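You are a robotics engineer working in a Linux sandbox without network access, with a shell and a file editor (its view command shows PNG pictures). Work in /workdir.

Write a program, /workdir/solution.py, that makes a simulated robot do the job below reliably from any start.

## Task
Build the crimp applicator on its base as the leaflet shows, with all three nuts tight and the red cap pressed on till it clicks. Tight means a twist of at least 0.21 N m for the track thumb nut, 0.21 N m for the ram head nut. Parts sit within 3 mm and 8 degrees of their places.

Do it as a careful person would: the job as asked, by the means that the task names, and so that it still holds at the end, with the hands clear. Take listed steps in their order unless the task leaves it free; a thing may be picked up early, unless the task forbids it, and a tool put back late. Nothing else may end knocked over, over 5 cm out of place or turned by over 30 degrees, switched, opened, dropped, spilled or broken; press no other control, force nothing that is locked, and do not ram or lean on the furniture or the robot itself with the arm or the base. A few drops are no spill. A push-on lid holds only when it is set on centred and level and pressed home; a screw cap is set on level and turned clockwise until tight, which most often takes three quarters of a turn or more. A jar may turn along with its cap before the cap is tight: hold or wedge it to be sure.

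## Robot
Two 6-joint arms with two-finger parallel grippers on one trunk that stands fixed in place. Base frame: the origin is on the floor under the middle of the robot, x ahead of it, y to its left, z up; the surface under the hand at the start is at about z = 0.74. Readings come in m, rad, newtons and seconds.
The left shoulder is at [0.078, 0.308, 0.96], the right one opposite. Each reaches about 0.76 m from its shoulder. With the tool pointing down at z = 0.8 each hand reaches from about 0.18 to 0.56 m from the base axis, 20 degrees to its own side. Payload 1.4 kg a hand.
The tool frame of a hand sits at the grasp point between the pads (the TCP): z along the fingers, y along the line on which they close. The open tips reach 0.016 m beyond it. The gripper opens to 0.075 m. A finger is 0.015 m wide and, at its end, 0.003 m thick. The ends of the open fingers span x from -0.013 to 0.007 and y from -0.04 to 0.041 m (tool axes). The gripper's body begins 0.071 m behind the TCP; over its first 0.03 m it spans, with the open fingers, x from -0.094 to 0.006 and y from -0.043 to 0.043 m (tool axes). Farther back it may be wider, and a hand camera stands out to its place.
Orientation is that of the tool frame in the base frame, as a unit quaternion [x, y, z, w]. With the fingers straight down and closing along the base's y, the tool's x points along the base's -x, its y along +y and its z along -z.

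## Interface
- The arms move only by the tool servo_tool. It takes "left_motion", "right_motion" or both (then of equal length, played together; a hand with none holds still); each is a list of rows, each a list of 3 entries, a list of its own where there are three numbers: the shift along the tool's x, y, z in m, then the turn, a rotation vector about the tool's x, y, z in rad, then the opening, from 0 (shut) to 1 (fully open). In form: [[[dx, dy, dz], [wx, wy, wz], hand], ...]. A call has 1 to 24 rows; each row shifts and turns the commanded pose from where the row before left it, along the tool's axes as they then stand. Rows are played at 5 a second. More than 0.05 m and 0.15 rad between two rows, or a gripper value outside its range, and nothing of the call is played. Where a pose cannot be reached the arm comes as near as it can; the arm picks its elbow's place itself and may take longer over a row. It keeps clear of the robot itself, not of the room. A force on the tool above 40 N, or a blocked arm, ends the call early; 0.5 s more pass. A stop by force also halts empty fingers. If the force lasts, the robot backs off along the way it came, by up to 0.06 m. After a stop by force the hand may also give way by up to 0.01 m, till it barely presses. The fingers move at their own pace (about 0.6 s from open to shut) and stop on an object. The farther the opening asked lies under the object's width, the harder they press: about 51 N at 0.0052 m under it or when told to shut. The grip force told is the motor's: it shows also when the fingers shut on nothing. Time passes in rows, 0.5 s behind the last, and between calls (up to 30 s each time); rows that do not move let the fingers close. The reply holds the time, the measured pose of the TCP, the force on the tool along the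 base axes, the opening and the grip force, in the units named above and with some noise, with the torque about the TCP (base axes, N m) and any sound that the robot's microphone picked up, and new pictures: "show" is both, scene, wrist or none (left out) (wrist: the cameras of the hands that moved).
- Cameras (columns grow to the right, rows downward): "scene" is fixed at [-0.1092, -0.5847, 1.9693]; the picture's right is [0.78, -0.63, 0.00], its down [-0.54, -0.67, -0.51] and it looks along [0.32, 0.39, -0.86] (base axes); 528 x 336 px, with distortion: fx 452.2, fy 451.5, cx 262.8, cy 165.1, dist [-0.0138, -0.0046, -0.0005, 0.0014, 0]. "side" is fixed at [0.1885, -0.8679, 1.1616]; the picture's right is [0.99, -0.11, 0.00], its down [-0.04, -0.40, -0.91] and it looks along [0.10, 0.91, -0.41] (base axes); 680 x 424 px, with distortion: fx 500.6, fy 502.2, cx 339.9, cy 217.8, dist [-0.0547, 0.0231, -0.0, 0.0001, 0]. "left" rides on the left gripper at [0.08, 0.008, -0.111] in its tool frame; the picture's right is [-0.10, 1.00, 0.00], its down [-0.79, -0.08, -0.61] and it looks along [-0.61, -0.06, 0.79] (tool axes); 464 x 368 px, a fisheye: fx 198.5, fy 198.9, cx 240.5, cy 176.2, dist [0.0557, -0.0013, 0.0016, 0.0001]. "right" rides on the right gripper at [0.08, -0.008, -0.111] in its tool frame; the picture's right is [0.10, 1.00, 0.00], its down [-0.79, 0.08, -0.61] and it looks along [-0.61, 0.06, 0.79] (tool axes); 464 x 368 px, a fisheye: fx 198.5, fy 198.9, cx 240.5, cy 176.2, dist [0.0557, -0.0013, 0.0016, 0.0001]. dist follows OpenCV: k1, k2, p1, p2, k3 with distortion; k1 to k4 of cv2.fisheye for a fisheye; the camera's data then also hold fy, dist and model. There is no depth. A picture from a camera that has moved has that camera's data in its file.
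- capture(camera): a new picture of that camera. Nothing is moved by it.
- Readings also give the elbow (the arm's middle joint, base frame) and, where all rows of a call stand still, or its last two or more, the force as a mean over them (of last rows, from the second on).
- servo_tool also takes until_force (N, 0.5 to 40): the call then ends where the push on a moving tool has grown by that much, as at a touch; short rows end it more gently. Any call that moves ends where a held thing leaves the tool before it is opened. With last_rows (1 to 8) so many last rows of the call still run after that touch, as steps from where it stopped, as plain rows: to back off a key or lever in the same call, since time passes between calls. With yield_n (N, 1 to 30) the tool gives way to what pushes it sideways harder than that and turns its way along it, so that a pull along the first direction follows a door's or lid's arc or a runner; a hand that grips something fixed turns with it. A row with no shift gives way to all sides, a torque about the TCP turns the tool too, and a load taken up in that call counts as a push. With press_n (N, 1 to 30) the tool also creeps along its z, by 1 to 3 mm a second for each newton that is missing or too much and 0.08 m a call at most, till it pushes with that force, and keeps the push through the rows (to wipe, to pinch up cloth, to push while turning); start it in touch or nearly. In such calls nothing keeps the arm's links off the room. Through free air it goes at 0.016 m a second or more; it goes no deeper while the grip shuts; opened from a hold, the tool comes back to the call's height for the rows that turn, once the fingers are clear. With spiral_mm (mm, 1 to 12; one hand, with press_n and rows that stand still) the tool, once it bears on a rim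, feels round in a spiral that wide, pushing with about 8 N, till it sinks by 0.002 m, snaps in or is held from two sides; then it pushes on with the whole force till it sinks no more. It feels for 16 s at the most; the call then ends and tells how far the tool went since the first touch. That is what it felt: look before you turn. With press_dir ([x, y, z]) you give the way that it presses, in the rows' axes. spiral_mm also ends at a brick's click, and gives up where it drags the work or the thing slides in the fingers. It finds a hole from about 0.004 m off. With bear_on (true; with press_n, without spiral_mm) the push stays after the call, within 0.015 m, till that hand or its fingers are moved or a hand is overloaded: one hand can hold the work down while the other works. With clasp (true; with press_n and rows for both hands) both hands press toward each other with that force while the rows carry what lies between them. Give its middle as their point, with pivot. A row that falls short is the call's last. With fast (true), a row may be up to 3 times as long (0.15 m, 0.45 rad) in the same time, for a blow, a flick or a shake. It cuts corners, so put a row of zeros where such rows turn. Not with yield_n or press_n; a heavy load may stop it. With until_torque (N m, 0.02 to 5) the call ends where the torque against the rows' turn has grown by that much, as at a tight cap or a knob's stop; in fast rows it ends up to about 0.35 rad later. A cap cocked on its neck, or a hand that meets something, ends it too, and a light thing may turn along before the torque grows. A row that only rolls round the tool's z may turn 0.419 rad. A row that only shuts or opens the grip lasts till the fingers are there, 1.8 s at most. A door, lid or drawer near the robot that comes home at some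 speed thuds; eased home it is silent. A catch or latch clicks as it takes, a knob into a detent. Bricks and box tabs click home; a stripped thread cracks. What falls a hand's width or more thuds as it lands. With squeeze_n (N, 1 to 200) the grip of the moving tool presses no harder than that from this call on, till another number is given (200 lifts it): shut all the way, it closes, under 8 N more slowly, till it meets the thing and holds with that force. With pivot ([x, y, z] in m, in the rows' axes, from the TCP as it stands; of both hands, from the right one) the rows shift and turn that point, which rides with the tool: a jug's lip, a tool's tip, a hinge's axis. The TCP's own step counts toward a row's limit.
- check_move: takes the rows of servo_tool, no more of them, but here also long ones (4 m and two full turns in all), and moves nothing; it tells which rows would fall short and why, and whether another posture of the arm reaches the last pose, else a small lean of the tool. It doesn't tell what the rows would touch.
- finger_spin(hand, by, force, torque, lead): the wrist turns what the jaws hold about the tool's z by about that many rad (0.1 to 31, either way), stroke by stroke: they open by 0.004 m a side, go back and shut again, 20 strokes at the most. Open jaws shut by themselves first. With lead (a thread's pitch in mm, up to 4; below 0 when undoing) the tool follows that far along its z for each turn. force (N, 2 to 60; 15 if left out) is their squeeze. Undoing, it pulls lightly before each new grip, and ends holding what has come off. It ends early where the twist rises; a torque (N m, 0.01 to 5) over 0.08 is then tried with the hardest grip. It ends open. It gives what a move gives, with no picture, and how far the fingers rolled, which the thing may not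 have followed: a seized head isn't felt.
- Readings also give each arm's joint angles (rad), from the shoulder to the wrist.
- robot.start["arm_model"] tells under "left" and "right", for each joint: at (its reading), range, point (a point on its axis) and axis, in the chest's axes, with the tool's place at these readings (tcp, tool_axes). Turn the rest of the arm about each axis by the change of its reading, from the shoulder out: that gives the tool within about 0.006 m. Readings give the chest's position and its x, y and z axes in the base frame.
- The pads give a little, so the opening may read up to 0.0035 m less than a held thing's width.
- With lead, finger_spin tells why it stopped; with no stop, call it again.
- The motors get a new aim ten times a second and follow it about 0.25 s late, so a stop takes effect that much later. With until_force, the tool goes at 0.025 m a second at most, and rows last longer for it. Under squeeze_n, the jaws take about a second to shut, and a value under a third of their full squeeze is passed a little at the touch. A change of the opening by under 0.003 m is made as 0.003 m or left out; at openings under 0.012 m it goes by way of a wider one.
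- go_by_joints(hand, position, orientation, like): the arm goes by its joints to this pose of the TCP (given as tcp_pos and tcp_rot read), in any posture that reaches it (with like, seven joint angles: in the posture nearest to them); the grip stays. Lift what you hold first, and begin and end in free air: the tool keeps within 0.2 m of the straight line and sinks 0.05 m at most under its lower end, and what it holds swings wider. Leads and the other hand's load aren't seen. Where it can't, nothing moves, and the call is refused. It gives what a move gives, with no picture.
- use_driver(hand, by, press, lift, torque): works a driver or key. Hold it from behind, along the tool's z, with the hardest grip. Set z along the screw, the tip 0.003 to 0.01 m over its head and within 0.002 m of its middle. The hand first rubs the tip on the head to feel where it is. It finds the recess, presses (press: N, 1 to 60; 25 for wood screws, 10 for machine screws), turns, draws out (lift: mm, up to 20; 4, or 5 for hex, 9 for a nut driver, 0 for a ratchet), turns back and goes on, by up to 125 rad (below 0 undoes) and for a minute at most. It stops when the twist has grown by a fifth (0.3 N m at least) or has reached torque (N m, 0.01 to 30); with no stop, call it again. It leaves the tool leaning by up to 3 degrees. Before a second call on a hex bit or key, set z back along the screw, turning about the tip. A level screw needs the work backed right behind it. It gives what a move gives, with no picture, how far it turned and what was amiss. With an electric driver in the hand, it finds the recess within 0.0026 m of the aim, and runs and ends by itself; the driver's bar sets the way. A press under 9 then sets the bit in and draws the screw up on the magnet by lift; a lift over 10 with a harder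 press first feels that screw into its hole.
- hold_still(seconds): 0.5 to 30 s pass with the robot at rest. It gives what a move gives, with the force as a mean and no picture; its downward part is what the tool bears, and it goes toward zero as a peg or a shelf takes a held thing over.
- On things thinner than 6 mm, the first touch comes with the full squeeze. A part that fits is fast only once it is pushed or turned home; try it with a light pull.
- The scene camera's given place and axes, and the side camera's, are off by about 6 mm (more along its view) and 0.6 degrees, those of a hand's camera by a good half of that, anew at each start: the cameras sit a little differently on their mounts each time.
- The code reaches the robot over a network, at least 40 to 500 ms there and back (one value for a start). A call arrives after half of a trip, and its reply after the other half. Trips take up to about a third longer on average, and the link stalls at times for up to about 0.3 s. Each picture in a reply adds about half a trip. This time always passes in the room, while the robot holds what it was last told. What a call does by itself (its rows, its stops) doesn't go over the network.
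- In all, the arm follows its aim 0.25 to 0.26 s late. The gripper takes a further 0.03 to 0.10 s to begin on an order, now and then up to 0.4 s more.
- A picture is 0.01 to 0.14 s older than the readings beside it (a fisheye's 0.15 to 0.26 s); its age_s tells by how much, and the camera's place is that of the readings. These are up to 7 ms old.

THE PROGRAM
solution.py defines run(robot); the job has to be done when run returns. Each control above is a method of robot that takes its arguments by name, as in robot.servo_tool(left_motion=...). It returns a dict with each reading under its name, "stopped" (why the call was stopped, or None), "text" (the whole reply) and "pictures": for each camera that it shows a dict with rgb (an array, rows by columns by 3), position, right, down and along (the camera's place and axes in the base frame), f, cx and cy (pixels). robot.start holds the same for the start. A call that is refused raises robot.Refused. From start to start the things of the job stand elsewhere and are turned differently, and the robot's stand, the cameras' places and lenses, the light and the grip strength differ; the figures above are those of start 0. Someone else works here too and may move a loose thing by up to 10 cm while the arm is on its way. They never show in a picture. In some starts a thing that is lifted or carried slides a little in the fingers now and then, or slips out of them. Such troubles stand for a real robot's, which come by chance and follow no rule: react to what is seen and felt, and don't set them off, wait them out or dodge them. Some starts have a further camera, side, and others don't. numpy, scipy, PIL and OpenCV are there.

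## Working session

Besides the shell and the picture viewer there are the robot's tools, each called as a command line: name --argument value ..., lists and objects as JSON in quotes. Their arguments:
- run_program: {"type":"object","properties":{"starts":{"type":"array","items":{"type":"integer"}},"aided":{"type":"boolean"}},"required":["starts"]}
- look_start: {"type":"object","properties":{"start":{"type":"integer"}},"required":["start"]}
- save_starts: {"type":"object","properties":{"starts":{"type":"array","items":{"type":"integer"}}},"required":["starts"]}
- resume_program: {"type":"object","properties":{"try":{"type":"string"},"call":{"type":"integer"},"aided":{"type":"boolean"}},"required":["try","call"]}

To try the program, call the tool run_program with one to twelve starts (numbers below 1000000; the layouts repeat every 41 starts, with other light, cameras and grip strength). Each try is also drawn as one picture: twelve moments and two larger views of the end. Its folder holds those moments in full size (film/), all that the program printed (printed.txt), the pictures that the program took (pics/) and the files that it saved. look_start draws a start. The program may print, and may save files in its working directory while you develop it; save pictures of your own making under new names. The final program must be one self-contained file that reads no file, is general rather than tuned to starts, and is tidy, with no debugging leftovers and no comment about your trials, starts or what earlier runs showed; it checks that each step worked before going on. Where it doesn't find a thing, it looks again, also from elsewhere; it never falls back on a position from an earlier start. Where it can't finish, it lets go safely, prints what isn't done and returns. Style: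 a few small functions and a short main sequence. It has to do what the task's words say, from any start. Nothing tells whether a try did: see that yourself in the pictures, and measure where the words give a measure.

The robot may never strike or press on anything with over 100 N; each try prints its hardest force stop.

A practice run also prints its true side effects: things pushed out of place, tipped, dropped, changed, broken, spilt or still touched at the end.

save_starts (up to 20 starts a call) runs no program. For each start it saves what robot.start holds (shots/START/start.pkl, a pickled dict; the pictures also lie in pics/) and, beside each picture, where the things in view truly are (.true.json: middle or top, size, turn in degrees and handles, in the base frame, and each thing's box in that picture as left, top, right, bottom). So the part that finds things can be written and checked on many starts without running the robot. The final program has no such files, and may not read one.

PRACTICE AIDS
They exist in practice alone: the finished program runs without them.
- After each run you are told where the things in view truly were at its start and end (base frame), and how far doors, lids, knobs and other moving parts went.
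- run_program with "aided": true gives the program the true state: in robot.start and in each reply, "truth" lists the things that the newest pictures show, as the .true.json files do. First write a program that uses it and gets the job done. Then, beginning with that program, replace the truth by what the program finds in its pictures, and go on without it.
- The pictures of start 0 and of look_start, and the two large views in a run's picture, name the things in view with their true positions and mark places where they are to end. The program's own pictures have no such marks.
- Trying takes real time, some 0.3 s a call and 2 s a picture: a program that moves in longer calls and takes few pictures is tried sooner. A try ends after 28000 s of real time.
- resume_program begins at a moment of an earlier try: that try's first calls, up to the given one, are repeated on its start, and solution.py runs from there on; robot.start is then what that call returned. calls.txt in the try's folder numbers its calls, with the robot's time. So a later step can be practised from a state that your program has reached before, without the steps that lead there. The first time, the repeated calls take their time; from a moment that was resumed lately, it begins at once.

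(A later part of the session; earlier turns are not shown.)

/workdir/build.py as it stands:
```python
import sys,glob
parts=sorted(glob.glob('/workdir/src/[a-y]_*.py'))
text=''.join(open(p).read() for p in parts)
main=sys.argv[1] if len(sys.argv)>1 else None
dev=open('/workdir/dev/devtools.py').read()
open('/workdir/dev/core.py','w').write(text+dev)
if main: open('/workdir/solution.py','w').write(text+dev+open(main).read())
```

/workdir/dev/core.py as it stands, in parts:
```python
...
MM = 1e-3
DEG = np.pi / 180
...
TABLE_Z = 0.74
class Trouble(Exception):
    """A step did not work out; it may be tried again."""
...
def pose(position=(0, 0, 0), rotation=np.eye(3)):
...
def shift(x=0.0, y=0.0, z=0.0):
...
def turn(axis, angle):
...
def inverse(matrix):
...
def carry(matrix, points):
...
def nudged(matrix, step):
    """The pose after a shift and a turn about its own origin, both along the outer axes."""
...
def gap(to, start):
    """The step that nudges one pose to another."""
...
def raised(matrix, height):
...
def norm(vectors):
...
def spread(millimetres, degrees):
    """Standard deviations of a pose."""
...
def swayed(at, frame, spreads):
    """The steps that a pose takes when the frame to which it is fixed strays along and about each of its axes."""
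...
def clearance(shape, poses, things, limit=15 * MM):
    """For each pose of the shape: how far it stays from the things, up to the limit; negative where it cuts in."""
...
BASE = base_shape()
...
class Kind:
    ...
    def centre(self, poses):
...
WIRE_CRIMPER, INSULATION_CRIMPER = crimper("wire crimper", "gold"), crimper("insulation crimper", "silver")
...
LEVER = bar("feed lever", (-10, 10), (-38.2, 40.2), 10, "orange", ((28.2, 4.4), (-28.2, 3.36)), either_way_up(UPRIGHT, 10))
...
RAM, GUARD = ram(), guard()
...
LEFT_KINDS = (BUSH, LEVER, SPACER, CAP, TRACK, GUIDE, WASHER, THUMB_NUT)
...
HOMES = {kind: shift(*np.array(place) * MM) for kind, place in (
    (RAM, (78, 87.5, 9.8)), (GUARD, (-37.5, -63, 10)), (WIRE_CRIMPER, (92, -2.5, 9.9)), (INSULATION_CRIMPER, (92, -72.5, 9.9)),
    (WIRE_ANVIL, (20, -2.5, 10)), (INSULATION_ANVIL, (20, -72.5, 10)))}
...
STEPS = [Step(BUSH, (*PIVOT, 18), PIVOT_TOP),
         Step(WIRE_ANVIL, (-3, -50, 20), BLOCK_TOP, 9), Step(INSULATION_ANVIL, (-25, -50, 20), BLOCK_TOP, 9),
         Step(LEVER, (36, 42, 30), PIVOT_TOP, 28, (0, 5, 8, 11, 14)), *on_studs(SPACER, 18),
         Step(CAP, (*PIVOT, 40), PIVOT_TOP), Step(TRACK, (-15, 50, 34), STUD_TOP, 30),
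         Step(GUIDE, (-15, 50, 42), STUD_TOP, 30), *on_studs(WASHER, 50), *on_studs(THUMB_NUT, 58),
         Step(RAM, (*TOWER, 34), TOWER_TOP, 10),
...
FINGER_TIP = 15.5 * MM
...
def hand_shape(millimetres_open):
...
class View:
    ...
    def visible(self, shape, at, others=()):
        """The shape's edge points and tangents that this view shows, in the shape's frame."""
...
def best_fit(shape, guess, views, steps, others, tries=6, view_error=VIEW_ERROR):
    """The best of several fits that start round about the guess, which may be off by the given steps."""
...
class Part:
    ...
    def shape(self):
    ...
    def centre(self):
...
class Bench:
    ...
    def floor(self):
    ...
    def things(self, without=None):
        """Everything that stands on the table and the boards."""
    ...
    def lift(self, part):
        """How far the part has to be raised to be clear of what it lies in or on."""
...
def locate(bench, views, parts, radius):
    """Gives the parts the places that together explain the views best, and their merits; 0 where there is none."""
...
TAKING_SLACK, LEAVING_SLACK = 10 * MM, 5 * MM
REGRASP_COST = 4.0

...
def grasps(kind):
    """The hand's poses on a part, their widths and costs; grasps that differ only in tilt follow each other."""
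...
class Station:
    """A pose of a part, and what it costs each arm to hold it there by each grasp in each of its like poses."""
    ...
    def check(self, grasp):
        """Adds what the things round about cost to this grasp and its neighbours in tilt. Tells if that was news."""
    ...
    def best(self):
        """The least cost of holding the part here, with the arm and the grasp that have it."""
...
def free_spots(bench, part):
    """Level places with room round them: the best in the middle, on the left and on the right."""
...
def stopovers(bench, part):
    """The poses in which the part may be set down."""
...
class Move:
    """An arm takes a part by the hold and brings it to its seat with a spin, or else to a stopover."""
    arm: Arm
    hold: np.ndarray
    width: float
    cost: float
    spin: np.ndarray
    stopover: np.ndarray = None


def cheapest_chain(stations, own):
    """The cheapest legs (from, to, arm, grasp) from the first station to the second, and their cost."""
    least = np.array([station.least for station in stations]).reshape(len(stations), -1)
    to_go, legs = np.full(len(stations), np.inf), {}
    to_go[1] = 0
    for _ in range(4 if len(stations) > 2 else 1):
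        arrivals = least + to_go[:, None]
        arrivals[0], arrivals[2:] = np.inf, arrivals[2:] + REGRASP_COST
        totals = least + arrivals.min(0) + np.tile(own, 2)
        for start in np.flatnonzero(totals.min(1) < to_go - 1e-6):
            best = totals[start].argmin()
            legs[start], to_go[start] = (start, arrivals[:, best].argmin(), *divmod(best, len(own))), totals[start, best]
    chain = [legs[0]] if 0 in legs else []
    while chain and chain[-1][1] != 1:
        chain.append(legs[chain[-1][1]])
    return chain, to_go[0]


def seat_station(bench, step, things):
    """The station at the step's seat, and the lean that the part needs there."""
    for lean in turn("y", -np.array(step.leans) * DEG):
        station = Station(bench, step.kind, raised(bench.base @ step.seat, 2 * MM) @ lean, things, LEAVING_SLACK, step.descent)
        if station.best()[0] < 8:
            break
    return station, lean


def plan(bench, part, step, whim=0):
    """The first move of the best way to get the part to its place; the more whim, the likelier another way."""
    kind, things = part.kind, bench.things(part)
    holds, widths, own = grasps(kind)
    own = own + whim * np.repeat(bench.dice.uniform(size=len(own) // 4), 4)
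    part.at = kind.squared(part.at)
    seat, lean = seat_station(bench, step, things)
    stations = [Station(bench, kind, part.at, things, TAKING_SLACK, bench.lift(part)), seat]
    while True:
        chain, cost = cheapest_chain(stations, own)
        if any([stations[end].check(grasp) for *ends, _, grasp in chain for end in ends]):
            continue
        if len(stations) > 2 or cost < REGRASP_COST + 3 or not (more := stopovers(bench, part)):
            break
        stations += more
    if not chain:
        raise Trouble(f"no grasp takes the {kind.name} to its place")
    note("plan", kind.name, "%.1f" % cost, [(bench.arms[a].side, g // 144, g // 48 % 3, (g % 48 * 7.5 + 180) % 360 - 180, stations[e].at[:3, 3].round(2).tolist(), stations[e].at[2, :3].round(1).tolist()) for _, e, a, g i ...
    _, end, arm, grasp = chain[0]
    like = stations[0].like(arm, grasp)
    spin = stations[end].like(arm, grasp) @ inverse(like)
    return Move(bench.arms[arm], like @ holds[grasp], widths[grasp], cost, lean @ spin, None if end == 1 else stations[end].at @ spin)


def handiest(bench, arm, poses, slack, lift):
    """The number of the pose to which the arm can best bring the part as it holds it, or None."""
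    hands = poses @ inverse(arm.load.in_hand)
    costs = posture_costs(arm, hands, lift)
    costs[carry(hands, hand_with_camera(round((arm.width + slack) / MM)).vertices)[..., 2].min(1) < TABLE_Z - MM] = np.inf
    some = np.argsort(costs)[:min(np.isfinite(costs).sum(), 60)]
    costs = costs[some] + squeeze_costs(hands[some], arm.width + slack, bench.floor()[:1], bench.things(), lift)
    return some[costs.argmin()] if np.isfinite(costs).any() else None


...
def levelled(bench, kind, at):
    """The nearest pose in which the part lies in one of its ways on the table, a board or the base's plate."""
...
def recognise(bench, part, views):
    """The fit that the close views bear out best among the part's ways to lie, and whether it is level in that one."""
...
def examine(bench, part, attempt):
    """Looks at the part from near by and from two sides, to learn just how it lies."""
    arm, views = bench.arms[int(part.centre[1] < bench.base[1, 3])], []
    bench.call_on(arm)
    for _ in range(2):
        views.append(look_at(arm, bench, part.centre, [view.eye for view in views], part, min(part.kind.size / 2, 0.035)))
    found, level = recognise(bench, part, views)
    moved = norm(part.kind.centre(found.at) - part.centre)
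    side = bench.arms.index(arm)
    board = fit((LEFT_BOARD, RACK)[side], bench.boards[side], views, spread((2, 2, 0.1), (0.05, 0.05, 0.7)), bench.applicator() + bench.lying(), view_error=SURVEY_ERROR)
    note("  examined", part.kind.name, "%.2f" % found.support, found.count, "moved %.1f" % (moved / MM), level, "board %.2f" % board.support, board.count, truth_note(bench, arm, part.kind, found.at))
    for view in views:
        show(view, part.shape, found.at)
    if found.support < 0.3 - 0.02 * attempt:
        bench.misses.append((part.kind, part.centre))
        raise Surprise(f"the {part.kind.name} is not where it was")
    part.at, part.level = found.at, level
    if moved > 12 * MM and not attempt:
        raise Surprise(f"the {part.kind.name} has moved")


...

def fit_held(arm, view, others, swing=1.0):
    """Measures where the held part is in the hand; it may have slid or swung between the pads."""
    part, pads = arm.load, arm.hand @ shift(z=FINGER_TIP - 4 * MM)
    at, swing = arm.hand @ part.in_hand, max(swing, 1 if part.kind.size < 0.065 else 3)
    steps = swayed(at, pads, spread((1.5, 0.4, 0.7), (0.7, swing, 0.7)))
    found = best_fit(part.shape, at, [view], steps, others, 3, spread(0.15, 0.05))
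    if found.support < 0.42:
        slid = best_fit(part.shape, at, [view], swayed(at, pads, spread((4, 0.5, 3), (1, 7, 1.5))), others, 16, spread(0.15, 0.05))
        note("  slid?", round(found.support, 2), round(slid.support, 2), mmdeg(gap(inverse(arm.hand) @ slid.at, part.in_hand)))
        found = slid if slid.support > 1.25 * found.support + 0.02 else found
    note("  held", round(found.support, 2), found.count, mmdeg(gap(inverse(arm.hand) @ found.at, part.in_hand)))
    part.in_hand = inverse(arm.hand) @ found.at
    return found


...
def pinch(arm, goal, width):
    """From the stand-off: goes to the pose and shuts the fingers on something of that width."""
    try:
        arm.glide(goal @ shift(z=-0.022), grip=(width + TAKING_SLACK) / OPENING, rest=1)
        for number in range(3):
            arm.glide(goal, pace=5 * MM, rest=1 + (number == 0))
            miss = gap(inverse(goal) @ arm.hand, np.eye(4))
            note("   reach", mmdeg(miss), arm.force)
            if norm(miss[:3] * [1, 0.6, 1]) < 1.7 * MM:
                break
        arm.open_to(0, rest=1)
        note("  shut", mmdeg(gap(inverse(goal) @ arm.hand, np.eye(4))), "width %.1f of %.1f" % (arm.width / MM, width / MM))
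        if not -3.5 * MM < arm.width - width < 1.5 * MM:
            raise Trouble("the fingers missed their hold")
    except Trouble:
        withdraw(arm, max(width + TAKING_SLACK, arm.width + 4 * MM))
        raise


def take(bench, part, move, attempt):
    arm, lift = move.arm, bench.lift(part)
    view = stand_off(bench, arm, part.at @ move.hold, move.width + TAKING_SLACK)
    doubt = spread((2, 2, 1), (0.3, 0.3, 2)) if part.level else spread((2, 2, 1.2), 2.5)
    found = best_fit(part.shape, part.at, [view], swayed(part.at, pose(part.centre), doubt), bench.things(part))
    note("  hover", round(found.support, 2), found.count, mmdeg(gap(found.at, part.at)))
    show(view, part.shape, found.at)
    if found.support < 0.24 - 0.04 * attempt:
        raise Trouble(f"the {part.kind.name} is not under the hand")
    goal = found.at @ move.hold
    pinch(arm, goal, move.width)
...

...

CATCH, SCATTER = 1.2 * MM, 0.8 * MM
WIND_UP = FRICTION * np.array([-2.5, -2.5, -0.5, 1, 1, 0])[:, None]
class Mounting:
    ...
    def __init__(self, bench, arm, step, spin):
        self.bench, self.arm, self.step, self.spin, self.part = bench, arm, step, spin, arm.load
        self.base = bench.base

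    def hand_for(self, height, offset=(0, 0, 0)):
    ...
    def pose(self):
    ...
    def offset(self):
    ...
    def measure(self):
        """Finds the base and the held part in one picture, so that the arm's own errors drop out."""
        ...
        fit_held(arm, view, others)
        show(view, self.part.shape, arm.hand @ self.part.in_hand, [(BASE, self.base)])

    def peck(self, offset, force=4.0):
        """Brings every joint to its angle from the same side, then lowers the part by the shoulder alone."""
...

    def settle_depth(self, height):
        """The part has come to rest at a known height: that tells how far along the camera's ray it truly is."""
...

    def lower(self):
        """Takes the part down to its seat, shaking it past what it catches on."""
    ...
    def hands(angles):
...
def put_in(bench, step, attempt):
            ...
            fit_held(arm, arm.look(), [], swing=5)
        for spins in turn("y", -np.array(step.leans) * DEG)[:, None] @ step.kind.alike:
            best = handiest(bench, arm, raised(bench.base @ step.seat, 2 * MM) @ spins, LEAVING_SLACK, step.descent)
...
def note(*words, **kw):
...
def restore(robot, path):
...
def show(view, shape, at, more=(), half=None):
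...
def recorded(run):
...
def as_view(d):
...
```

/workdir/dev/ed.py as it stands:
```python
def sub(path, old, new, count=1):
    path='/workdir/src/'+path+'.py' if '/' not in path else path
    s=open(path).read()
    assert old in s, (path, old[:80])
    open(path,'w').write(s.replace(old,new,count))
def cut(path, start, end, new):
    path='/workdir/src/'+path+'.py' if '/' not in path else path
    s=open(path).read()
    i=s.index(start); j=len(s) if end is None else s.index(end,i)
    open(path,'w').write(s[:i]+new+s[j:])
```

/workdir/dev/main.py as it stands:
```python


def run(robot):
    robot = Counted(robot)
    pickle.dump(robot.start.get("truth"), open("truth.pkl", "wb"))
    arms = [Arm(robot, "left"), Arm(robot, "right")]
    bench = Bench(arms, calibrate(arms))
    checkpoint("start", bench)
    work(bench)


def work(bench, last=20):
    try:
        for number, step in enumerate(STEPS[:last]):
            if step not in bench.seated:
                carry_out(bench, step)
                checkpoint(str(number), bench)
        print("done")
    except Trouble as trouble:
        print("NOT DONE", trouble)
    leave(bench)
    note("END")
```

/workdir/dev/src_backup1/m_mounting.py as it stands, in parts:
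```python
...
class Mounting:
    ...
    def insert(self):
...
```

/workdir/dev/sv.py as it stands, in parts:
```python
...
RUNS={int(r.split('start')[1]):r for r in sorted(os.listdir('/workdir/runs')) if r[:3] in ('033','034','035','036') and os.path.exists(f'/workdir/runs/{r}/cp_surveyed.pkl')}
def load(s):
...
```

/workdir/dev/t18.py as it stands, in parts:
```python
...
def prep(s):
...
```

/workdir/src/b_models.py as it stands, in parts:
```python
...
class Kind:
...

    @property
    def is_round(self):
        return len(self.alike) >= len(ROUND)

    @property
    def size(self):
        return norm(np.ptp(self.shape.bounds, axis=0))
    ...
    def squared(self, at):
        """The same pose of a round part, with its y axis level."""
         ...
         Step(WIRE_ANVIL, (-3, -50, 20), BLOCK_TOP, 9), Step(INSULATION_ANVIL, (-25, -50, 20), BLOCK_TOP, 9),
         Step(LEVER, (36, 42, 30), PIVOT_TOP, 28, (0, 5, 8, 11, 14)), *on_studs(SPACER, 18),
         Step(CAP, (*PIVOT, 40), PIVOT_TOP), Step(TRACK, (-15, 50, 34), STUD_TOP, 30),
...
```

```bash
cd /workdir && cat > dev/t22.py <<'EOF'
from core import *
class R: start={}; Refused=Exception
for run,cp,si in (('037_start37','cp_6',7),('037_start30','cp_2',3)):
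    bench=restore(R,f'/workdir/runs/{run}/{cp}.pkl'); step=STEPS[si]; kind=step.kind
    V=recorded(run); part=[p for p in bench.loose if p.kind is kind][0]
    found,level=recognise(bench,part,[as_view(d) for d in V[-2:]])
    part.at=found.at; part.level=level; print(part.at.round(3), carry(part.at,kind.shape.vertices)[:,2].min())
    pickle.dump((run,cp,si,part.at),open(f'/tmp/tilt{si}.pkl','wb'))
    for slack in (10,7,4):
        st=Station(bench,kind,part.at,bench.things(part),slack*MM,30*MM)
        print(slack,len(st.rows),np.isfinite(st.postures).sum(1),st.best())
    st=Station(bench,kind,raised(levelled(bench,kind,part.at),0),bench.things(part),10*MM,30*MM); print('level',len(st.rows),np.isfinite(st.postures).sum(1),st.best())
EOF
cd dev && OMP_NUM_THREADS=1 python t22.py
```

```text
   0   choices [(0.59, 0.49, 'f', 18), (0.57, 0.47, 'f', 18), (0.51, 0.34, 'L', 0), (0.5, 0.32, 'L', 0), (0.4, 0.34, 'f', 18)]
[[-0.95 -0.04 -0.31  0.3 ]
 [ 0.03 -1.    0.01  0.34]
 [-0.31  0.    0.95  0.74]
 [ 0.    0.    0.    1.  ]] 0.737427564632137
10 0 [0 0] (np.float64(inf), np.int64(0), np.int64(0))
7 0 [0 0] (np.float64(inf), np.int64(0), np.int64(0))
4 0 [0 0] (np.float64(inf), np.int64(0), np.int64(0))
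level 66 [63  0] (np.float64(inf), np.int64(0), np.int64(0))
   1   choices [(0.64, 0.61, 'f', 30), (0.59, 0.62, 'f', 29), (0.47, 0.42, 'f', 29), (0.38, 0.25, 'L', 0), (0.36, 0.24, 'L', 0)]
[[-0.03  1.    0.02  0.54]
 [-0.86 -0.04  0.5   0.37]
 [ 0.5   0.    0.86  0.74]
 [ 0.    0.    0.    1.  ]] 0.7388906763429822
10 0 [0 0] (np.float64(inf), np.int64(0), np.int64(0))
7 0 [0 0] (np.float64(inf), np.int64(0), np.int64(0))
4 0 [0 0] (np.float64(inf), np.int64(0), np.int64(0))
level 132 [28  0] (np.float64(inf), np.int64(0), np.int64(0))
```

```bash
cd /workdir && cat dev/t19.py; ls -d runs/03[2-5]* | tr '\n' ' '; ls runs/034_start9; cat dev/x9.py
```

```text
from t18 import *
from multiprocessing import Pool
cv2.setNumThreads(1)
LEFT=(BUSH,LEVER,SPACER,CAP,TRACK,GUIDE,WASHER,THUMB_NUT)
def one(s):
    b,views,truth=prep(s)
    t=time.time()
    b.loose=[Part(st.kind,b.boards[st.kind not in LEFT]@HOMES.get(st.kind,shift(z=-0.1))) for st in STEPS]
    for p in b.loose:
        if p.kind in (RAM,WIRE_ANVIL,INSULATION_ANVIL): p.at=b.boards[1]@shift(z=-0.1)
    tall=[p for p in b.loose if p.kind in (GUARD,WIRE_CRIMPER,INSULATION_CRIMPER)]
    locate(b,views,tall,0.02)
    locate(b,views,[p for p in b.loose if p not in tall],0.34)
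    out=[]
    for p in b.loose:
        c=p.centre
        same=[q for q in truth if q[0]==p.kind.name]
        up=np.arccos(np.clip(p.at[2,2],-1,1))/DEG
        if same:
            n,q,tilt,_=min(same,key=lambda q:norm(q[1]-c)); d=norm(q-c)/MM
            if d>6 or p.merit<0.6 or abs(min(up,180-up)-min(tilt,180-tilt))>25: out.append('%s %.2f d%.0f t%.0f/%d'%(p.kind.name,p.merit,d,up,tilt))
        elif p.merit<0.7: out.append('%s %.2f %s t%.0f'%(p.kind.name,p.merit,(carry(inverse(b.base),c)[:2]/MM).round(),up))
    ims=[]
    for p in b.loose:
        if p.kind in (CAP,THUMB_NUT,HEAD_NUT,INSULATION_ANVIL,RAM):
            v=min(views,key=lambda v: norm(v.eye-p.centre)+(len(v.visible(p.shape,p.at,b.things(p))[0])<0.35*len(p.shape.points)))
            ims.append(closeup(v,p.centre,max(0.028,0.5*p.kind.size),[(p.shape,p.at)],120))
    return '%d %.0fs '%(s,time.time()-t)+' | '.join(out),ims
if __name__=='__main__':
    S=list(map(int,sys.argv[1:])) or list(RUNS)
    with Pool(2) as P: R=P.map(one,S,1)
    for r in R: print(r[0])
    save('/workdir/v/a.png',tiles([im for r in R for im in r[1]],12))
runs/032_start37 runs/033_start0 runs/033_start1 runs/033_start2 runs/033_start9 runs/034_start11 runs/034_start13 runs/034_start17 runs/034_start23 runs/034_start26 runs/034_start30 runs/034_start33 runs/034_start37 runs/034_start4 runs/034_start7 runs/034_start8 runs/034_start9 runs/035_start30 runs/035_start4 calls.txt
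cp_start.pkl
cp_surveyed.pkl
film
film.png
log.txt
pics
printed.txt
solution.py
truth.pkl
views.pkl


def run(robot):
    robot = Counted(robot)
    arms = [Arm(robot, "left"), Arm(robot, "right")]
    bench = Bench(arms, calibrate(arms))
    checkpoint("start", bench)
    pickle.dump(robot.start["truth"], open("truth.pkl", "wb"))
    for arm in arms:
        look_round(bench, arm)
    checkpoint("surveyed", bench)
```

```bash
cd /workdir && cat > /tmp/e2.py <<'EOF'
import sys; sys.path.insert(0,'/workdir/dev')
from ed import *
sub('l_handling','''def fit_held(''','''def close_error(kind, across):
    """How far off a close view may be; the smaller the part, the less its size tells of its distance."""
    return spread((across, across, 0.07 / kind.size), across / 3)


def fit_held(''')
sub('l_handling','steps, others, 3, spread(0.15, 0.05))','steps, others, 3, error)')
sub('l_handling','others, 16, spread(0.15, 0.05))','others, 16, error)')
sub('l_handling','    part, pads = arm.load, arm.hand @ shift(z=FINGER_TIP - 4 * MM)\n','    part, pads, error = arm.load, arm.hand @ shift(z=FINGER_TIP - 4 * MM), close_error(arm.load.kind, 0.15)\n')
sub('l_handling','''    found = best_fit(part.shape, part.at, [view], swayed(part.at, pose(part.centre), doubt), bench.things(part))
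''','''    found = best_fit(part.shape, part.at, [view], swayed(part.at, pose(part.centre), doubt), bench.things(part), 6, close_error(part.kind, 0.3))
''')
sub('l_handling','arm.width - width < 1.5 * MM','arm.width - width < 2 * MM')
cut('m_mounting','    def settle_depth(','    def lower(','''    def is_in(self):
        """Whether the part has sunk in. Where the arm's give could deceive, the camera decides."""
        depth, base = self.step.entry - self.height, self.base
        if 2 < depth < 6.5:
            self.measure()
            depth, self.base = self.step.entry - self.height + 3.7, base
            note("  depth by camera %.1f" % (depth - 3.7))
        return depth >= 6.5

    def enter(self):
        """Pecks where the hole is likeliest to be, given the pecks that failed, till the part sinks in."""
        span = 0 if self.part.kind.is_round else self.step.span * MM
        ray = self.base[:3, :3].T @ (self.arm.hand @ self.arm.mount)[:3, 2]
        rng = np.random.default_rng(0)
        errors = np.vstack([np.diag([0.6 * MM, 0.6 * MM, 0.6 * DEG * (span > 0)]), 1.3 * MM * ray * [1, 1, 0]])
        holes = rng.normal(size=(len(self.belief), 4)) @ errors * rng.choice([1, 1, 2.2], (len(self.belief), 1))

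        def chance(aims, blur):
            apart = aims[..., None, :] - holes
            miss = np.hypot(np.abs(apart[..., 0]) + np.abs(apart[..., 2]) * span, apart[..., 1])
            return 0.9 / (1 + np.exp(np.minimum((miss - CATCH) / blur, 50)))

        self.belief, drift = np.sqrt(self.belief), np.zeros(3)
        for count in range(1, 9):
            aim = holes[(chance(holes, 0.6 * SCATTER) @ self.belief).argmax()]
            self.peck(aim - drift)
            note("  peck aim", aim / (MM, MM, DEG), "got", self.offset / (MM, MM, DEG), "h %.1f" % (self.height - self.step.entry), "F", self.arm.force)
            if self.is_in() or self.height > self.step.entry + 6:
                return self.height < self.step.entry and norm(self.offset[:2]) < 7 * MM
            miss = self.offset - aim
            drift += miss * (0.8 if norm(miss[:2]) > 3 * MM else 1 / (count + 1))
            self.belief *= 1 - chance(self.offset, 0.25 * MM)
        return False

''')
sub('m_mounting','        self.base = bench.base\n','        self.base, self.belief = bench.base, np.ones(700)\n')
sub('m_mounting','CATCH, SCATTER = 1.2 * MM','CATCH, SCATTER = 1.1 * MM')
sub('m_mounting','''        show(view, self.part.shape, arm.hand @ self.part.in_hand, [(BASE, self.base)])
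''','''        show(view, self.part.shape, arm.hand @ self.part.in_hand, [(BASE, self.base)])
        held_truth(arm, self.base)
''')
cut('i_planning','def cheapest_chain(','def seat_station(','''def cheapest_chain(stations, own, direct):
    """The cheapest legs (from, to, arm, grasp) from the first station to the second, and their cost."""
    least = np.array([station.least for station in stations]).reshape(len(stations), -1)
    to_go, legs = np.full(len(stations), np.inf), {}
    to_go[1] = 0
    for first in [False] * 3 * (len(stations) > 2) + [True]:
        arrivals = least + to_go[:, None]
        arrivals[:1 + (first and not direct)], arrivals[2:] = np.inf, arrivals[2:] + REGRASP_COST
        totals = least + arrivals.min(0) + np.tile(own, 2)
        for start in np.flatnonzero((totals.min(1) < to_go - 1e-6) & ((np.arange(len(stations)) == 0) == first)):
            best = totals[start].argmin()
            legs[start], to_go[start] = (start, arrivals[:, best].argmin(), *divmod(best, len(own))), totals[start, best]
    chain = [legs[0]] if 0 in legs else []
    while chain and chain[-1][1] != 1:
        chain.append(legs[chain[-1][1]])
    return chain, to_go[0]


def first_station(bench, part, things):
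    """The station where the part lies. One that leans too much for the fingers is taken as if it leaned less."""
    middle, twist, options = pose(part.centre), gap(levelled(bench, part.kind, part.at), part.at)[3:], []
    for share in (0,) if part.level else (0, 0.3, 0.6, 0.9):
        at = nudged(middle, share * np.r_[0, 0, 1.5 * MM, twist]) @ inverse(middle) @ part.at
        station = Station(bench, part.kind, at, things, TAKING_SLACK, bench.lift(part))
        options.append((station.best()[0] + 12 * share, share, station))
    return min(options, key=lambda option: option[0])[1:]


''')
sub('i_planning','''    stations = [Station(bench, kind, part.at, things, TAKING_SLACK, bench.lift(part)), seat]
    while True:
        chain, cost = cheapest_chain(stations, own)
''','''    share, first = first_station(bench, part, things)
    stations, ease = [first, seat], inverse(part.at) @ first.at
    while True:
        chain, cost = cheapest_chain(stations, own, not share)
''')
sub('i_planning','''    return Move(bench.arms[arm], like @ holds[grasp], widths[grasp], cost, lean @ spin, None if end == 1 else stations[end].at @ spin)''',
'''    stopover = None if end == 1 else stations[end].at @ spin @ inverse(ease)
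    return Move(bench.arms[arm], ease @ like @ holds[grasp], widths[grasp], lean @ spin, stopover)''')
sub('i_planning','    cost: float\n','')
sub('i_planning','note("plan", kind.name, "%.1f" % cost, [','note("plan", kind.name, "share %.1f" % share, "%.1f" % cost, [')
sub('j_looking','''    part.at, part.level = found.at, level
''','''    sunk = max(TABLE_Z - carry(found.at, part.shape.vertices)[:, 2].min(), 0)
    part.at, part.level = raised(found.at, sunk), level
''')
EOF
python /tmp/e2.py && cat >> dev/devtools.py <<'EOF'


def held_truth(arm, base):
    truth, kind = getattr(arm, "truth", None) or [], arm.load.kind
    tb = [t for t in truth if "base" in t["name"]]
    same = [t for t in truth if kind.name.split()[-1] in t["name"] and kind.name.split()[0] in t["name"]]
    if tb and same:
        tb = shift(*tb[0]["centre"][:2], TABLE_Z) @ turn("z", (tb[0]["yaw"] + 90) * DEG)
        mine = kind.centre(inverse(base) @ arm.hand @ arm.load.in_hand)
        note("  TRUE error", min((mine - carry(inverse(tb), np.array(t["centre"])) for t in same), key=norm) / MM)
EOF
python build.py dev/main.py && cat > dev/t22.py <<'EOF'
from core import *
class R: start={}; Refused=Exception
for si in (7,3):
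    run,cp,si,at=pickle.load(open(f'/tmp/tilt{si}.pkl','rb'))
    bench=restore(R,f'/workdir/runs/{run}/{cp}.pkl'); step=STEPS[si]; kind=step.kind
    part=[p for p in bench.loose if p.kind is kind][0]
    part.at=raised(at,max(TABLE_Z - carry(at, part.shape.vertices)[:, 2].min(), 0)); part.level=False
    m=plan(bench,part,step)
EOF
cd dev && OMP_NUM_THREADS=1 python t22.py; cat t18.py
```

```text
   0 plan feed track share 0.0 3.4 [('left', 1, 0, 0.0, [0.47, 0.05, 0.78], [0.0, 0.0, 1.0])]
from sv import *
KINDS=list(dict.fromkeys(s.kind for s in STEPS))
def prep(s):
    b,V=load(s)
    views=[as_view(d) for d in V]
    b.boards=[find_board([v for v,d in zip(views,V) if d['side']==side],sh,at,[(BASE,b.base)]).at for side,sh,at in zip(('left','right'),(LEFT_BOARD,RACK),b.boards)]
    T=pickle.load(open(f'/workdir/runs/{RUNS[s]}/truth.pkl','rb'))
    tb=T[0]; M=b.base@inverse(shift(*tb['centre'][:2],TABLE_Z)@turn('z',(tb['yaw']+90)*DEG))
    truth=[(t['name'].replace('applicator ',''),carry(M,np.array(t['centre'])),t['tilt'],t['yaw']) for t in T[1:]]
    return b,views,truth
if __name__=='__main__':
  for s in map(int,sys.argv[1:]):
    b,views,truth=prep(s)
    t=time.time()
    ev=[Evidence(b,v) for v in views]; t1=time.time()
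    vol=Volume(b,ev,b.base[:3,3]+(-0.28,-0.52,0),b.base[:3,3]+(0.17,0.5,0.054))
    print('times',t1-t,time.time()-t1)
    for k in KINDS:
        t=time.time()
        left=k in (BUSH,LEVER,SPACER,CAP,TRACK,GUIDE,WASHER,THUMB_NUT)
        C=sorted(candidates(b,ev,vol,k,(b.boards[not left][:3,3],0.36)),key=lambda c:-c[0])
        out=[]
        for m,at in C[:7]:
            c=carry(at,k.shape.bounds.mean(0))
            n,p,tilt,_=min(truth,key=lambda q:norm(q[1]-c))
            d=norm(p-c)/MM
            out.append('%.2f %s t%.0f'%(m,('OK%.0f/%d'%(d,tilt) if n==k.name else '['+n[-9:]+']') if d<14 else str((carry(inverse(b.base),c)[:2]/MM).round().astype(int).tolist()).replace(' ',''),np.arccos(np.clip(at[2,2],-1,1))/DEG))
        print('%-12s %.1fs'%(k.name[-12:],time.time()-t),' | '.join(out))Traceback (most recent call last):
  File "/workdir/dev/t22.py", line 8, in <module>
    m=plan(bench,part,step)
  File "/workdir/dev/core.py", line 1669, in plan
    raise Trouble(f"no grasp takes the {kind.name} to its place")
core.Trouble: no grasp takes the feed lever to its place
```

```bash
cd /workdir/dev && cat >> t22.py <<'EOF'
EOF
cat > t23.py <<'EOF'
from core import *
class R: start={}; Refused=Exception
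run,cp,si,at=pickle.load(open(f'/tmp/tilt3.pkl','rb'))
bench=restore(R,f'/workdir/runs/{run}/{cp}.pkl'); step=STEPS[si]; kind=step.kind
part=[p for p in bench.loose if p.kind is kind][0]
part.at=raised(at,max(TABLE_Z - carry(at, part.shape.vertices)[:, 2].min(), 0)); part.level=False
things=bench.things(part)
middle, twist = pose(part.centre), gap(levelled(bench, part.kind, part.at), part.at)[3:]
print(twist/DEG, carry(inverse(bench.boards[0]),part.centre), bench.base[:3,3])
for share in (0,0.3,0.6,0.9):
    at = nudged(middle, share * np.r_[0, 0, 1.5 * MM, twist]) @ inverse(middle) @ part.at
    st=Station(bench, part.kind, at, things, TAKING_SLACK, bench.lift(part))
    ok=np.isfinite(st.postures[0])
    print(share,len(st.rows),np.isfinite(st.postures).sum(1),st.best(), (clearance(hand_shape(30),st.hands[ok],bench.floor()[1:])/MM).round(1)[:40])
for lean in (0,5,8,11,14,17):
    st=Station(bench,LEVER,raised(bench.base@step.seat,2*MM)@turn('y',-lean*DEG),things,LEAVING_SLACK,step.descent); print(lean,st.best())
print(free_spots(bench,part))
EOF
OMP_NUM_THREADS=1 python t23.py
```

```text
[30.1  -0.96  0.  ] [-0.    0.14  0.01] [ 0.58 -0.05  0.74]
0 0 [0 0] (np.float64(inf), np.int64(0), np.int64(0)) []
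0.3 60 [4 0] (np.float64(2.464869296550751), np.int64(0), np.int64(47)) [4.9 4.9 4.9 4.9]
0.6 228 [54  0] (np.float64(0.9497610926628113), np.int64(0), np.int64(95)) [ 0.3  0.7  1.2  1.8  2.4  3.1 -0.   0.5  1.1  0.3  0.7  1.2  1.8  2.4  3.1 -0.   0.5  1.1  0.3  0.7  1.2  1.8  2.4  3.1 -0.   0.5  1.1  0.3  0.7  1.2  1.8  2.4  3.1 -0.   0.5  1.1  0.3  0.7  1.2  1.8]
0.9 420 [114   0] (np.float64(1.8848867177963258), np.int64(0), np.int64(47)) [-1.6 -1.2 -0.7 -0.1  0.6  1.2 -3.  -2.8 -2.4 -1.9 -1.4 -0.7 -3.4 -3.4 -3.6 -4.  -3.8 -3.2 -1.6 -1.2 -0.7 -0.1  0.6  1.2 -3.  -2.8 -2.4 -1.9 -1.4 -0.7 -3.4 -3.4 -3.6 -4.  -3.8 -3.2  2.  -1.6 -1.2 -0.7]
0 (np.float64(inf), np.int64(0), np.int64(0))
5 (np.float64(inf), np.int64(0), np.int64(0))
8 (np.float64(inf), np.int64(0), np.int64(0))
11 (np.float64(3.684185743331909), np.int64(1), np.int64(90))
14 (np.float64(2.67825665473938), np.int64(1), np.int64(427))
17 (np.float64(3.0126515865325927), np.int64(1), np.int64(379))
[[ 0.42 -0.09  0.74]
 [ 0.42 -0.03  0.74]
 [ 0.5   0.42  0.74]]
```

```bash
cd /workdir && cat > /tmp/e3.py <<'EOF'
import sys; sys.path.insert(0,'/workdir/dev')
from ed import *
cut('i_planning','def seat_station(','def handiest(','''def checked_chain(bench, part, stations, own, direct):
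    """The cheapest chain whose grasps have room; stopovers are added to the stations when they may pay."""
    while True:
        chain, cost = cheapest_chain(stations, own, direct)
        if any([stations[end].check(grasp) for *ends, _, grasp in chain for end in ends]):
            continue
        if len(stations) > 2 or cost < REGRASP_COST + 3 or not (more := stopovers(bench, part)):
            return chain, cost
        stations += more


def plan(bench, part, step, whim=0):
    """The first move of the best way to get the part to its place; the more whim, the likelier another way."""
    kind, things = part.kind, bench.things(part)
    holds, widths, own = grasps(kind)
    own = own + whim * np.repeat(bench.dice.uniform(size=len(own) // 4), 4)
    part.at = kind.squared(part.at)
    share, first = first_station(bench, part, things)
    stations, ease, best = [first, None], inverse(part.at) @ first.at, (np.inf, None)
    for angle, lean in zip(step.leans, step.leanings):
        if best[0] > angle * LEAN_COST + 3:
            stations[1] = Station(bench, kind, raised(bench.base @ step.seat, 2 * MM) @ lean, things, LEAVING_SLACK, step.descent)
            chain, cost = checked_chain(bench, part, stations, own, not share)
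            if cost + angle * LEAN_COST < best[0]:
                note("plan", kind.name, "share %.1f lean %d" % (share, angle), "%.1f" % cost, [(bench.arms[a].side, g // 144, g // 48 % 3, (g % 48 * 7.5 + 180) % 360 - 180, stations[e].at[:3, 3].round(2).tolist(), stations[e].at[2, :3].round(1).tolist()) for _, e, a, g in np.array(chain).tolist()])
                _, end, arm, grasp = chain[0]
                like = first.like(arm, grasp)
                spin = stations[end].like(arm, grasp) @ inverse(like)
                stopover = None if end == 1 else stations[end].at @ spin @ inverse(ease)
                best = cost + angle * LEAN_COST, Move(bench.arms[arm], ease @ like @ holds[grasp], widths[grasp], lean @ spin, stopover)
    if best[1] is None:
        raise Trouble(f"no grasp takes the {kind.name} to its place")
    return best[1]


''')
sub('i_planning','REGRASP_COST = 4.0','REGRASP_COST, LEAN_COST = 4.0, 0.7')
sub('b_models','(0, 5, 8, 11, 14))','(0, 6, 10, 13, 16, 19))')
sub('b_models','''    @property
    def descent(self):''','''    @property
    def leanings(self):
        return turn("y", -np.array(self.leans) * DEG)

    @property
    def descent(self):''')
sub('p_job','turn("y", -np.array(step.leans) * DEG)[:, None]','step.leanings[:, None]')
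EOF
python /tmp/e3.py && python build.py dev/main.py && cd dev && OMP_NUM_THREADS=1 python t22.py; cat sv.py
```

```text
   0 plan feed track share 0.0 lean 0 3.4 [('left', 1, 0, 0.0, [0.47, 0.05, 0.78], [0.0, 0.0, 1.0])]
   0 plan feed lever share 0.3 lean 16 12.2 [('left', 0, 0, -7.5, [0.42, -0.03, 0.74], [0.0, 0.0, 1.0]), ('right', 2, 0, -30.0, [0.62, -0.01, 0.77], [0.3, 0.0, 1.0])]
from core import *
RUNS={int(r.split('start')[1]):r for r in sorted(os.listdir('/workdir/runs')) if r[:3] in ('033','034','035','036') and os.path.exists(f'/workdir/runs/{r}/cp_surveyed.pkl')}
def load(s):
    run=RUNS[s]
    st=pickle.load(open(f'/workdir/runs/{run}/cp_start.pkl','rb'))
    bench=restore(type('R',(),dict(start={},Refused=None))(),st)
    V=[d for d in recorded(run) if d['call']>st['calls']]
    return bench,V
def truth_of(s,bench,V):
    T={}
    alls=[pickle.load(open(f'/workdir/runs/{RUNS[s]}/truth.pkl','rb'))]+[d['truth'] for d in V]
    return alls
if __name__=='__main__':
    bench,V=load(int(sys.argv[1]))
    side=sys.argv[2]
    save('/workdir/v/a.png',tiles([d['picture']['rgb'] for d in V if d['side']==side],4))
    for t in truth_of(int(sys.argv[1]),bench,V)[3]: print(t)
```

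```bash
cd /workdir/dev && cat > t24.py <<'EOF'
from t18 import *
import core
from multiprocessing import Pool
cv2.setNumThreads(1)
def one(s):
    f=f'/tmp/surv{s}.pkl'
    b,views,truth=prep(s)
    core.note=lambda *a,**k:None
    b.loose=[Part(st.kind,b.boards[st.kind not in LEFT_KINDS]) for st in STEPS]
    if not os.path.exists(f):
        tall=[p for p in b.loose if p.kind in (GUARD,WIRE_CRIMPER,INSULATION_CRIMPER)]
        for p in tall: p.at=b.boards[1]@HOMES[p.kind]
        locate(b,views,tall,0.02)
        locate(b,views,[p for p in b.loose if p.merit<0.4],0.34)
        for p in b.loose:
            if p.merit:
                vs=sorted(views,key=lambda v: norm(v.eye-p.centre)+(len(v.visible(p.shape,p.at,b.things(p))[0])<0.3*len(p.shape.points)))[:3]
                found,p.level=recognise(b,p,vs); p.at=raised(found.at,max(TABLE_Z-carry(found.at,p.shape.vertices)[:,2].min(),0))
        pickle.dump([(p.at,p.merit,p.level) for p in b.loose],open(f,'wb'))
    for p,x in zip(b.loose,pickle.load(open(f,'rb'))): p.at,p.merit,p.level=x
    out=[]; L=[]
    core.note=lambda *a,**k:L.append(a)
    t=time.time()
    for i,st in enumerate(STEPS):
        p=max((p for p in b.loose if p.kind is st.kind),key=lambda p:p.merit)
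        tl='t%.0f%s'%(np.arccos(np.clip(p.at[2,2],-1,1))/DEG,'' if p.level else 'f')
        try:
            if not p.merit: raise Surprise
            plan(b,p,st); a=L[-1]
            if float(a[3])>9 or a[2]!='share 0.0 lean 0': out.append('%s %s %s c%s %s'%(st.kind.name,tl,a[2].replace('share 0.0','').replace('lean 0',''),a[3],''.join(x[0][0] for x in a[4])))
        except Surprise: out.append(st.kind.name+' UNSEEN')
        except Trouble: out.append('%s %s NONE %s'%(st.kind.name,tl,(carry(inverse(b.base),p.centre)/MM).round()))
        b.loose.remove(p); b.seated.append(st)
    return '%d x=%.2f %.0fs '%(s,b.base[0,3],time.time()-t)+' | '.join(out)
if __name__=='__main__':
    S=list(map(int,sys.argv[1:])) or list(RUNS)
    with Pool(2) as P:
        for r in P.imap(one,S,1): print(r,flush=True)
EOF
OMP_NUM_THREADS=1 python t24.py 2>&1 | tail -30
```

```text
0 x=0.43 25s wire anvil t0   c22.9 rr | ram t86f   c13.6 ll
1 x=0.49 19s insulation dial t0   c10.5 rl
2 x=0.55 15s feed lever t0   c10.5 ll | track spacer t90 NONE [-208.  332.   10.] | ram t46   c11.6 r | wire dial t0 NONE [-107. -120.    5.]
11 x=0.42 22s ram t93   c16.0 lr
13 x=0.48 22s wire anvil t0   c15.1 r
17 x=0.48 22s wire anvil t0   c10.2 rr | feed lever t0  lean 6 c2.8 l | ram t91f   c13.8 rl
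23 x=0.48 18s insulation anvil t90   c14.6 rr | ram t83f   c12.8 ll | wire dial t0 NONE [-104. -141.    4.]
26 x=0.48 21s wire anvil t0   c10.8 rr | ram t94   c12.5 rl
30 x=0.58 9s pivot bush t0   c13.8 ll | feed lever t0 NONE [-54. 419.   5.] | track spacer t90 NONE [-140.  129.   10.] | red cap t0 NONE [107. 102.   6.] | strip guide t0   c11.0 l | drag washer t0   c12.4 lr | wire dial t0 NONE [ -89. -153.   13.] | insulation dial t0 NONE [-103. -271.   12.]
33 x=0.53 20s wire anvil t0   c10.7 rr | feed lever t0   c10.1 ll | track spacer t90 NONE [ 16. 130.  10.] | feed track t1 NONE [-196.  324.    6.] | ram t100f   c14.6 rl | head nut t180 NONE [-237. -411.    8.]
37 x=0.48 20s wire anvil t0   c10.2 rr
4 x=0.44 27s wire anvil t90   c21.4 lll
7 x=0.53 20s wire anvil t90   c18.3 rrr | feed lever t11f   c10.2 ll | strip guide t0   c14.3 ll | wire dial t0   c9.3 r
8 x=0.48 23s wire anvil t0   c13.2 rl | ram t93   c13.3 rl | head nut t0 NONE [ -70. -420.    8.]
9 x=0.59 14s pivot bush t0   c13.6 ll | insulation anvil t89f NONE [  74. -265.   16.] | feed lever t28f share 0.3 lean 13 c13.6 ll | feed track t0   c10.1 ll | strip guide t0   c10.0 l | wire dial t0 NONE [ -88. -216.   13.] | insulation dial t25f NONE [-189. -230.   12.]
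```

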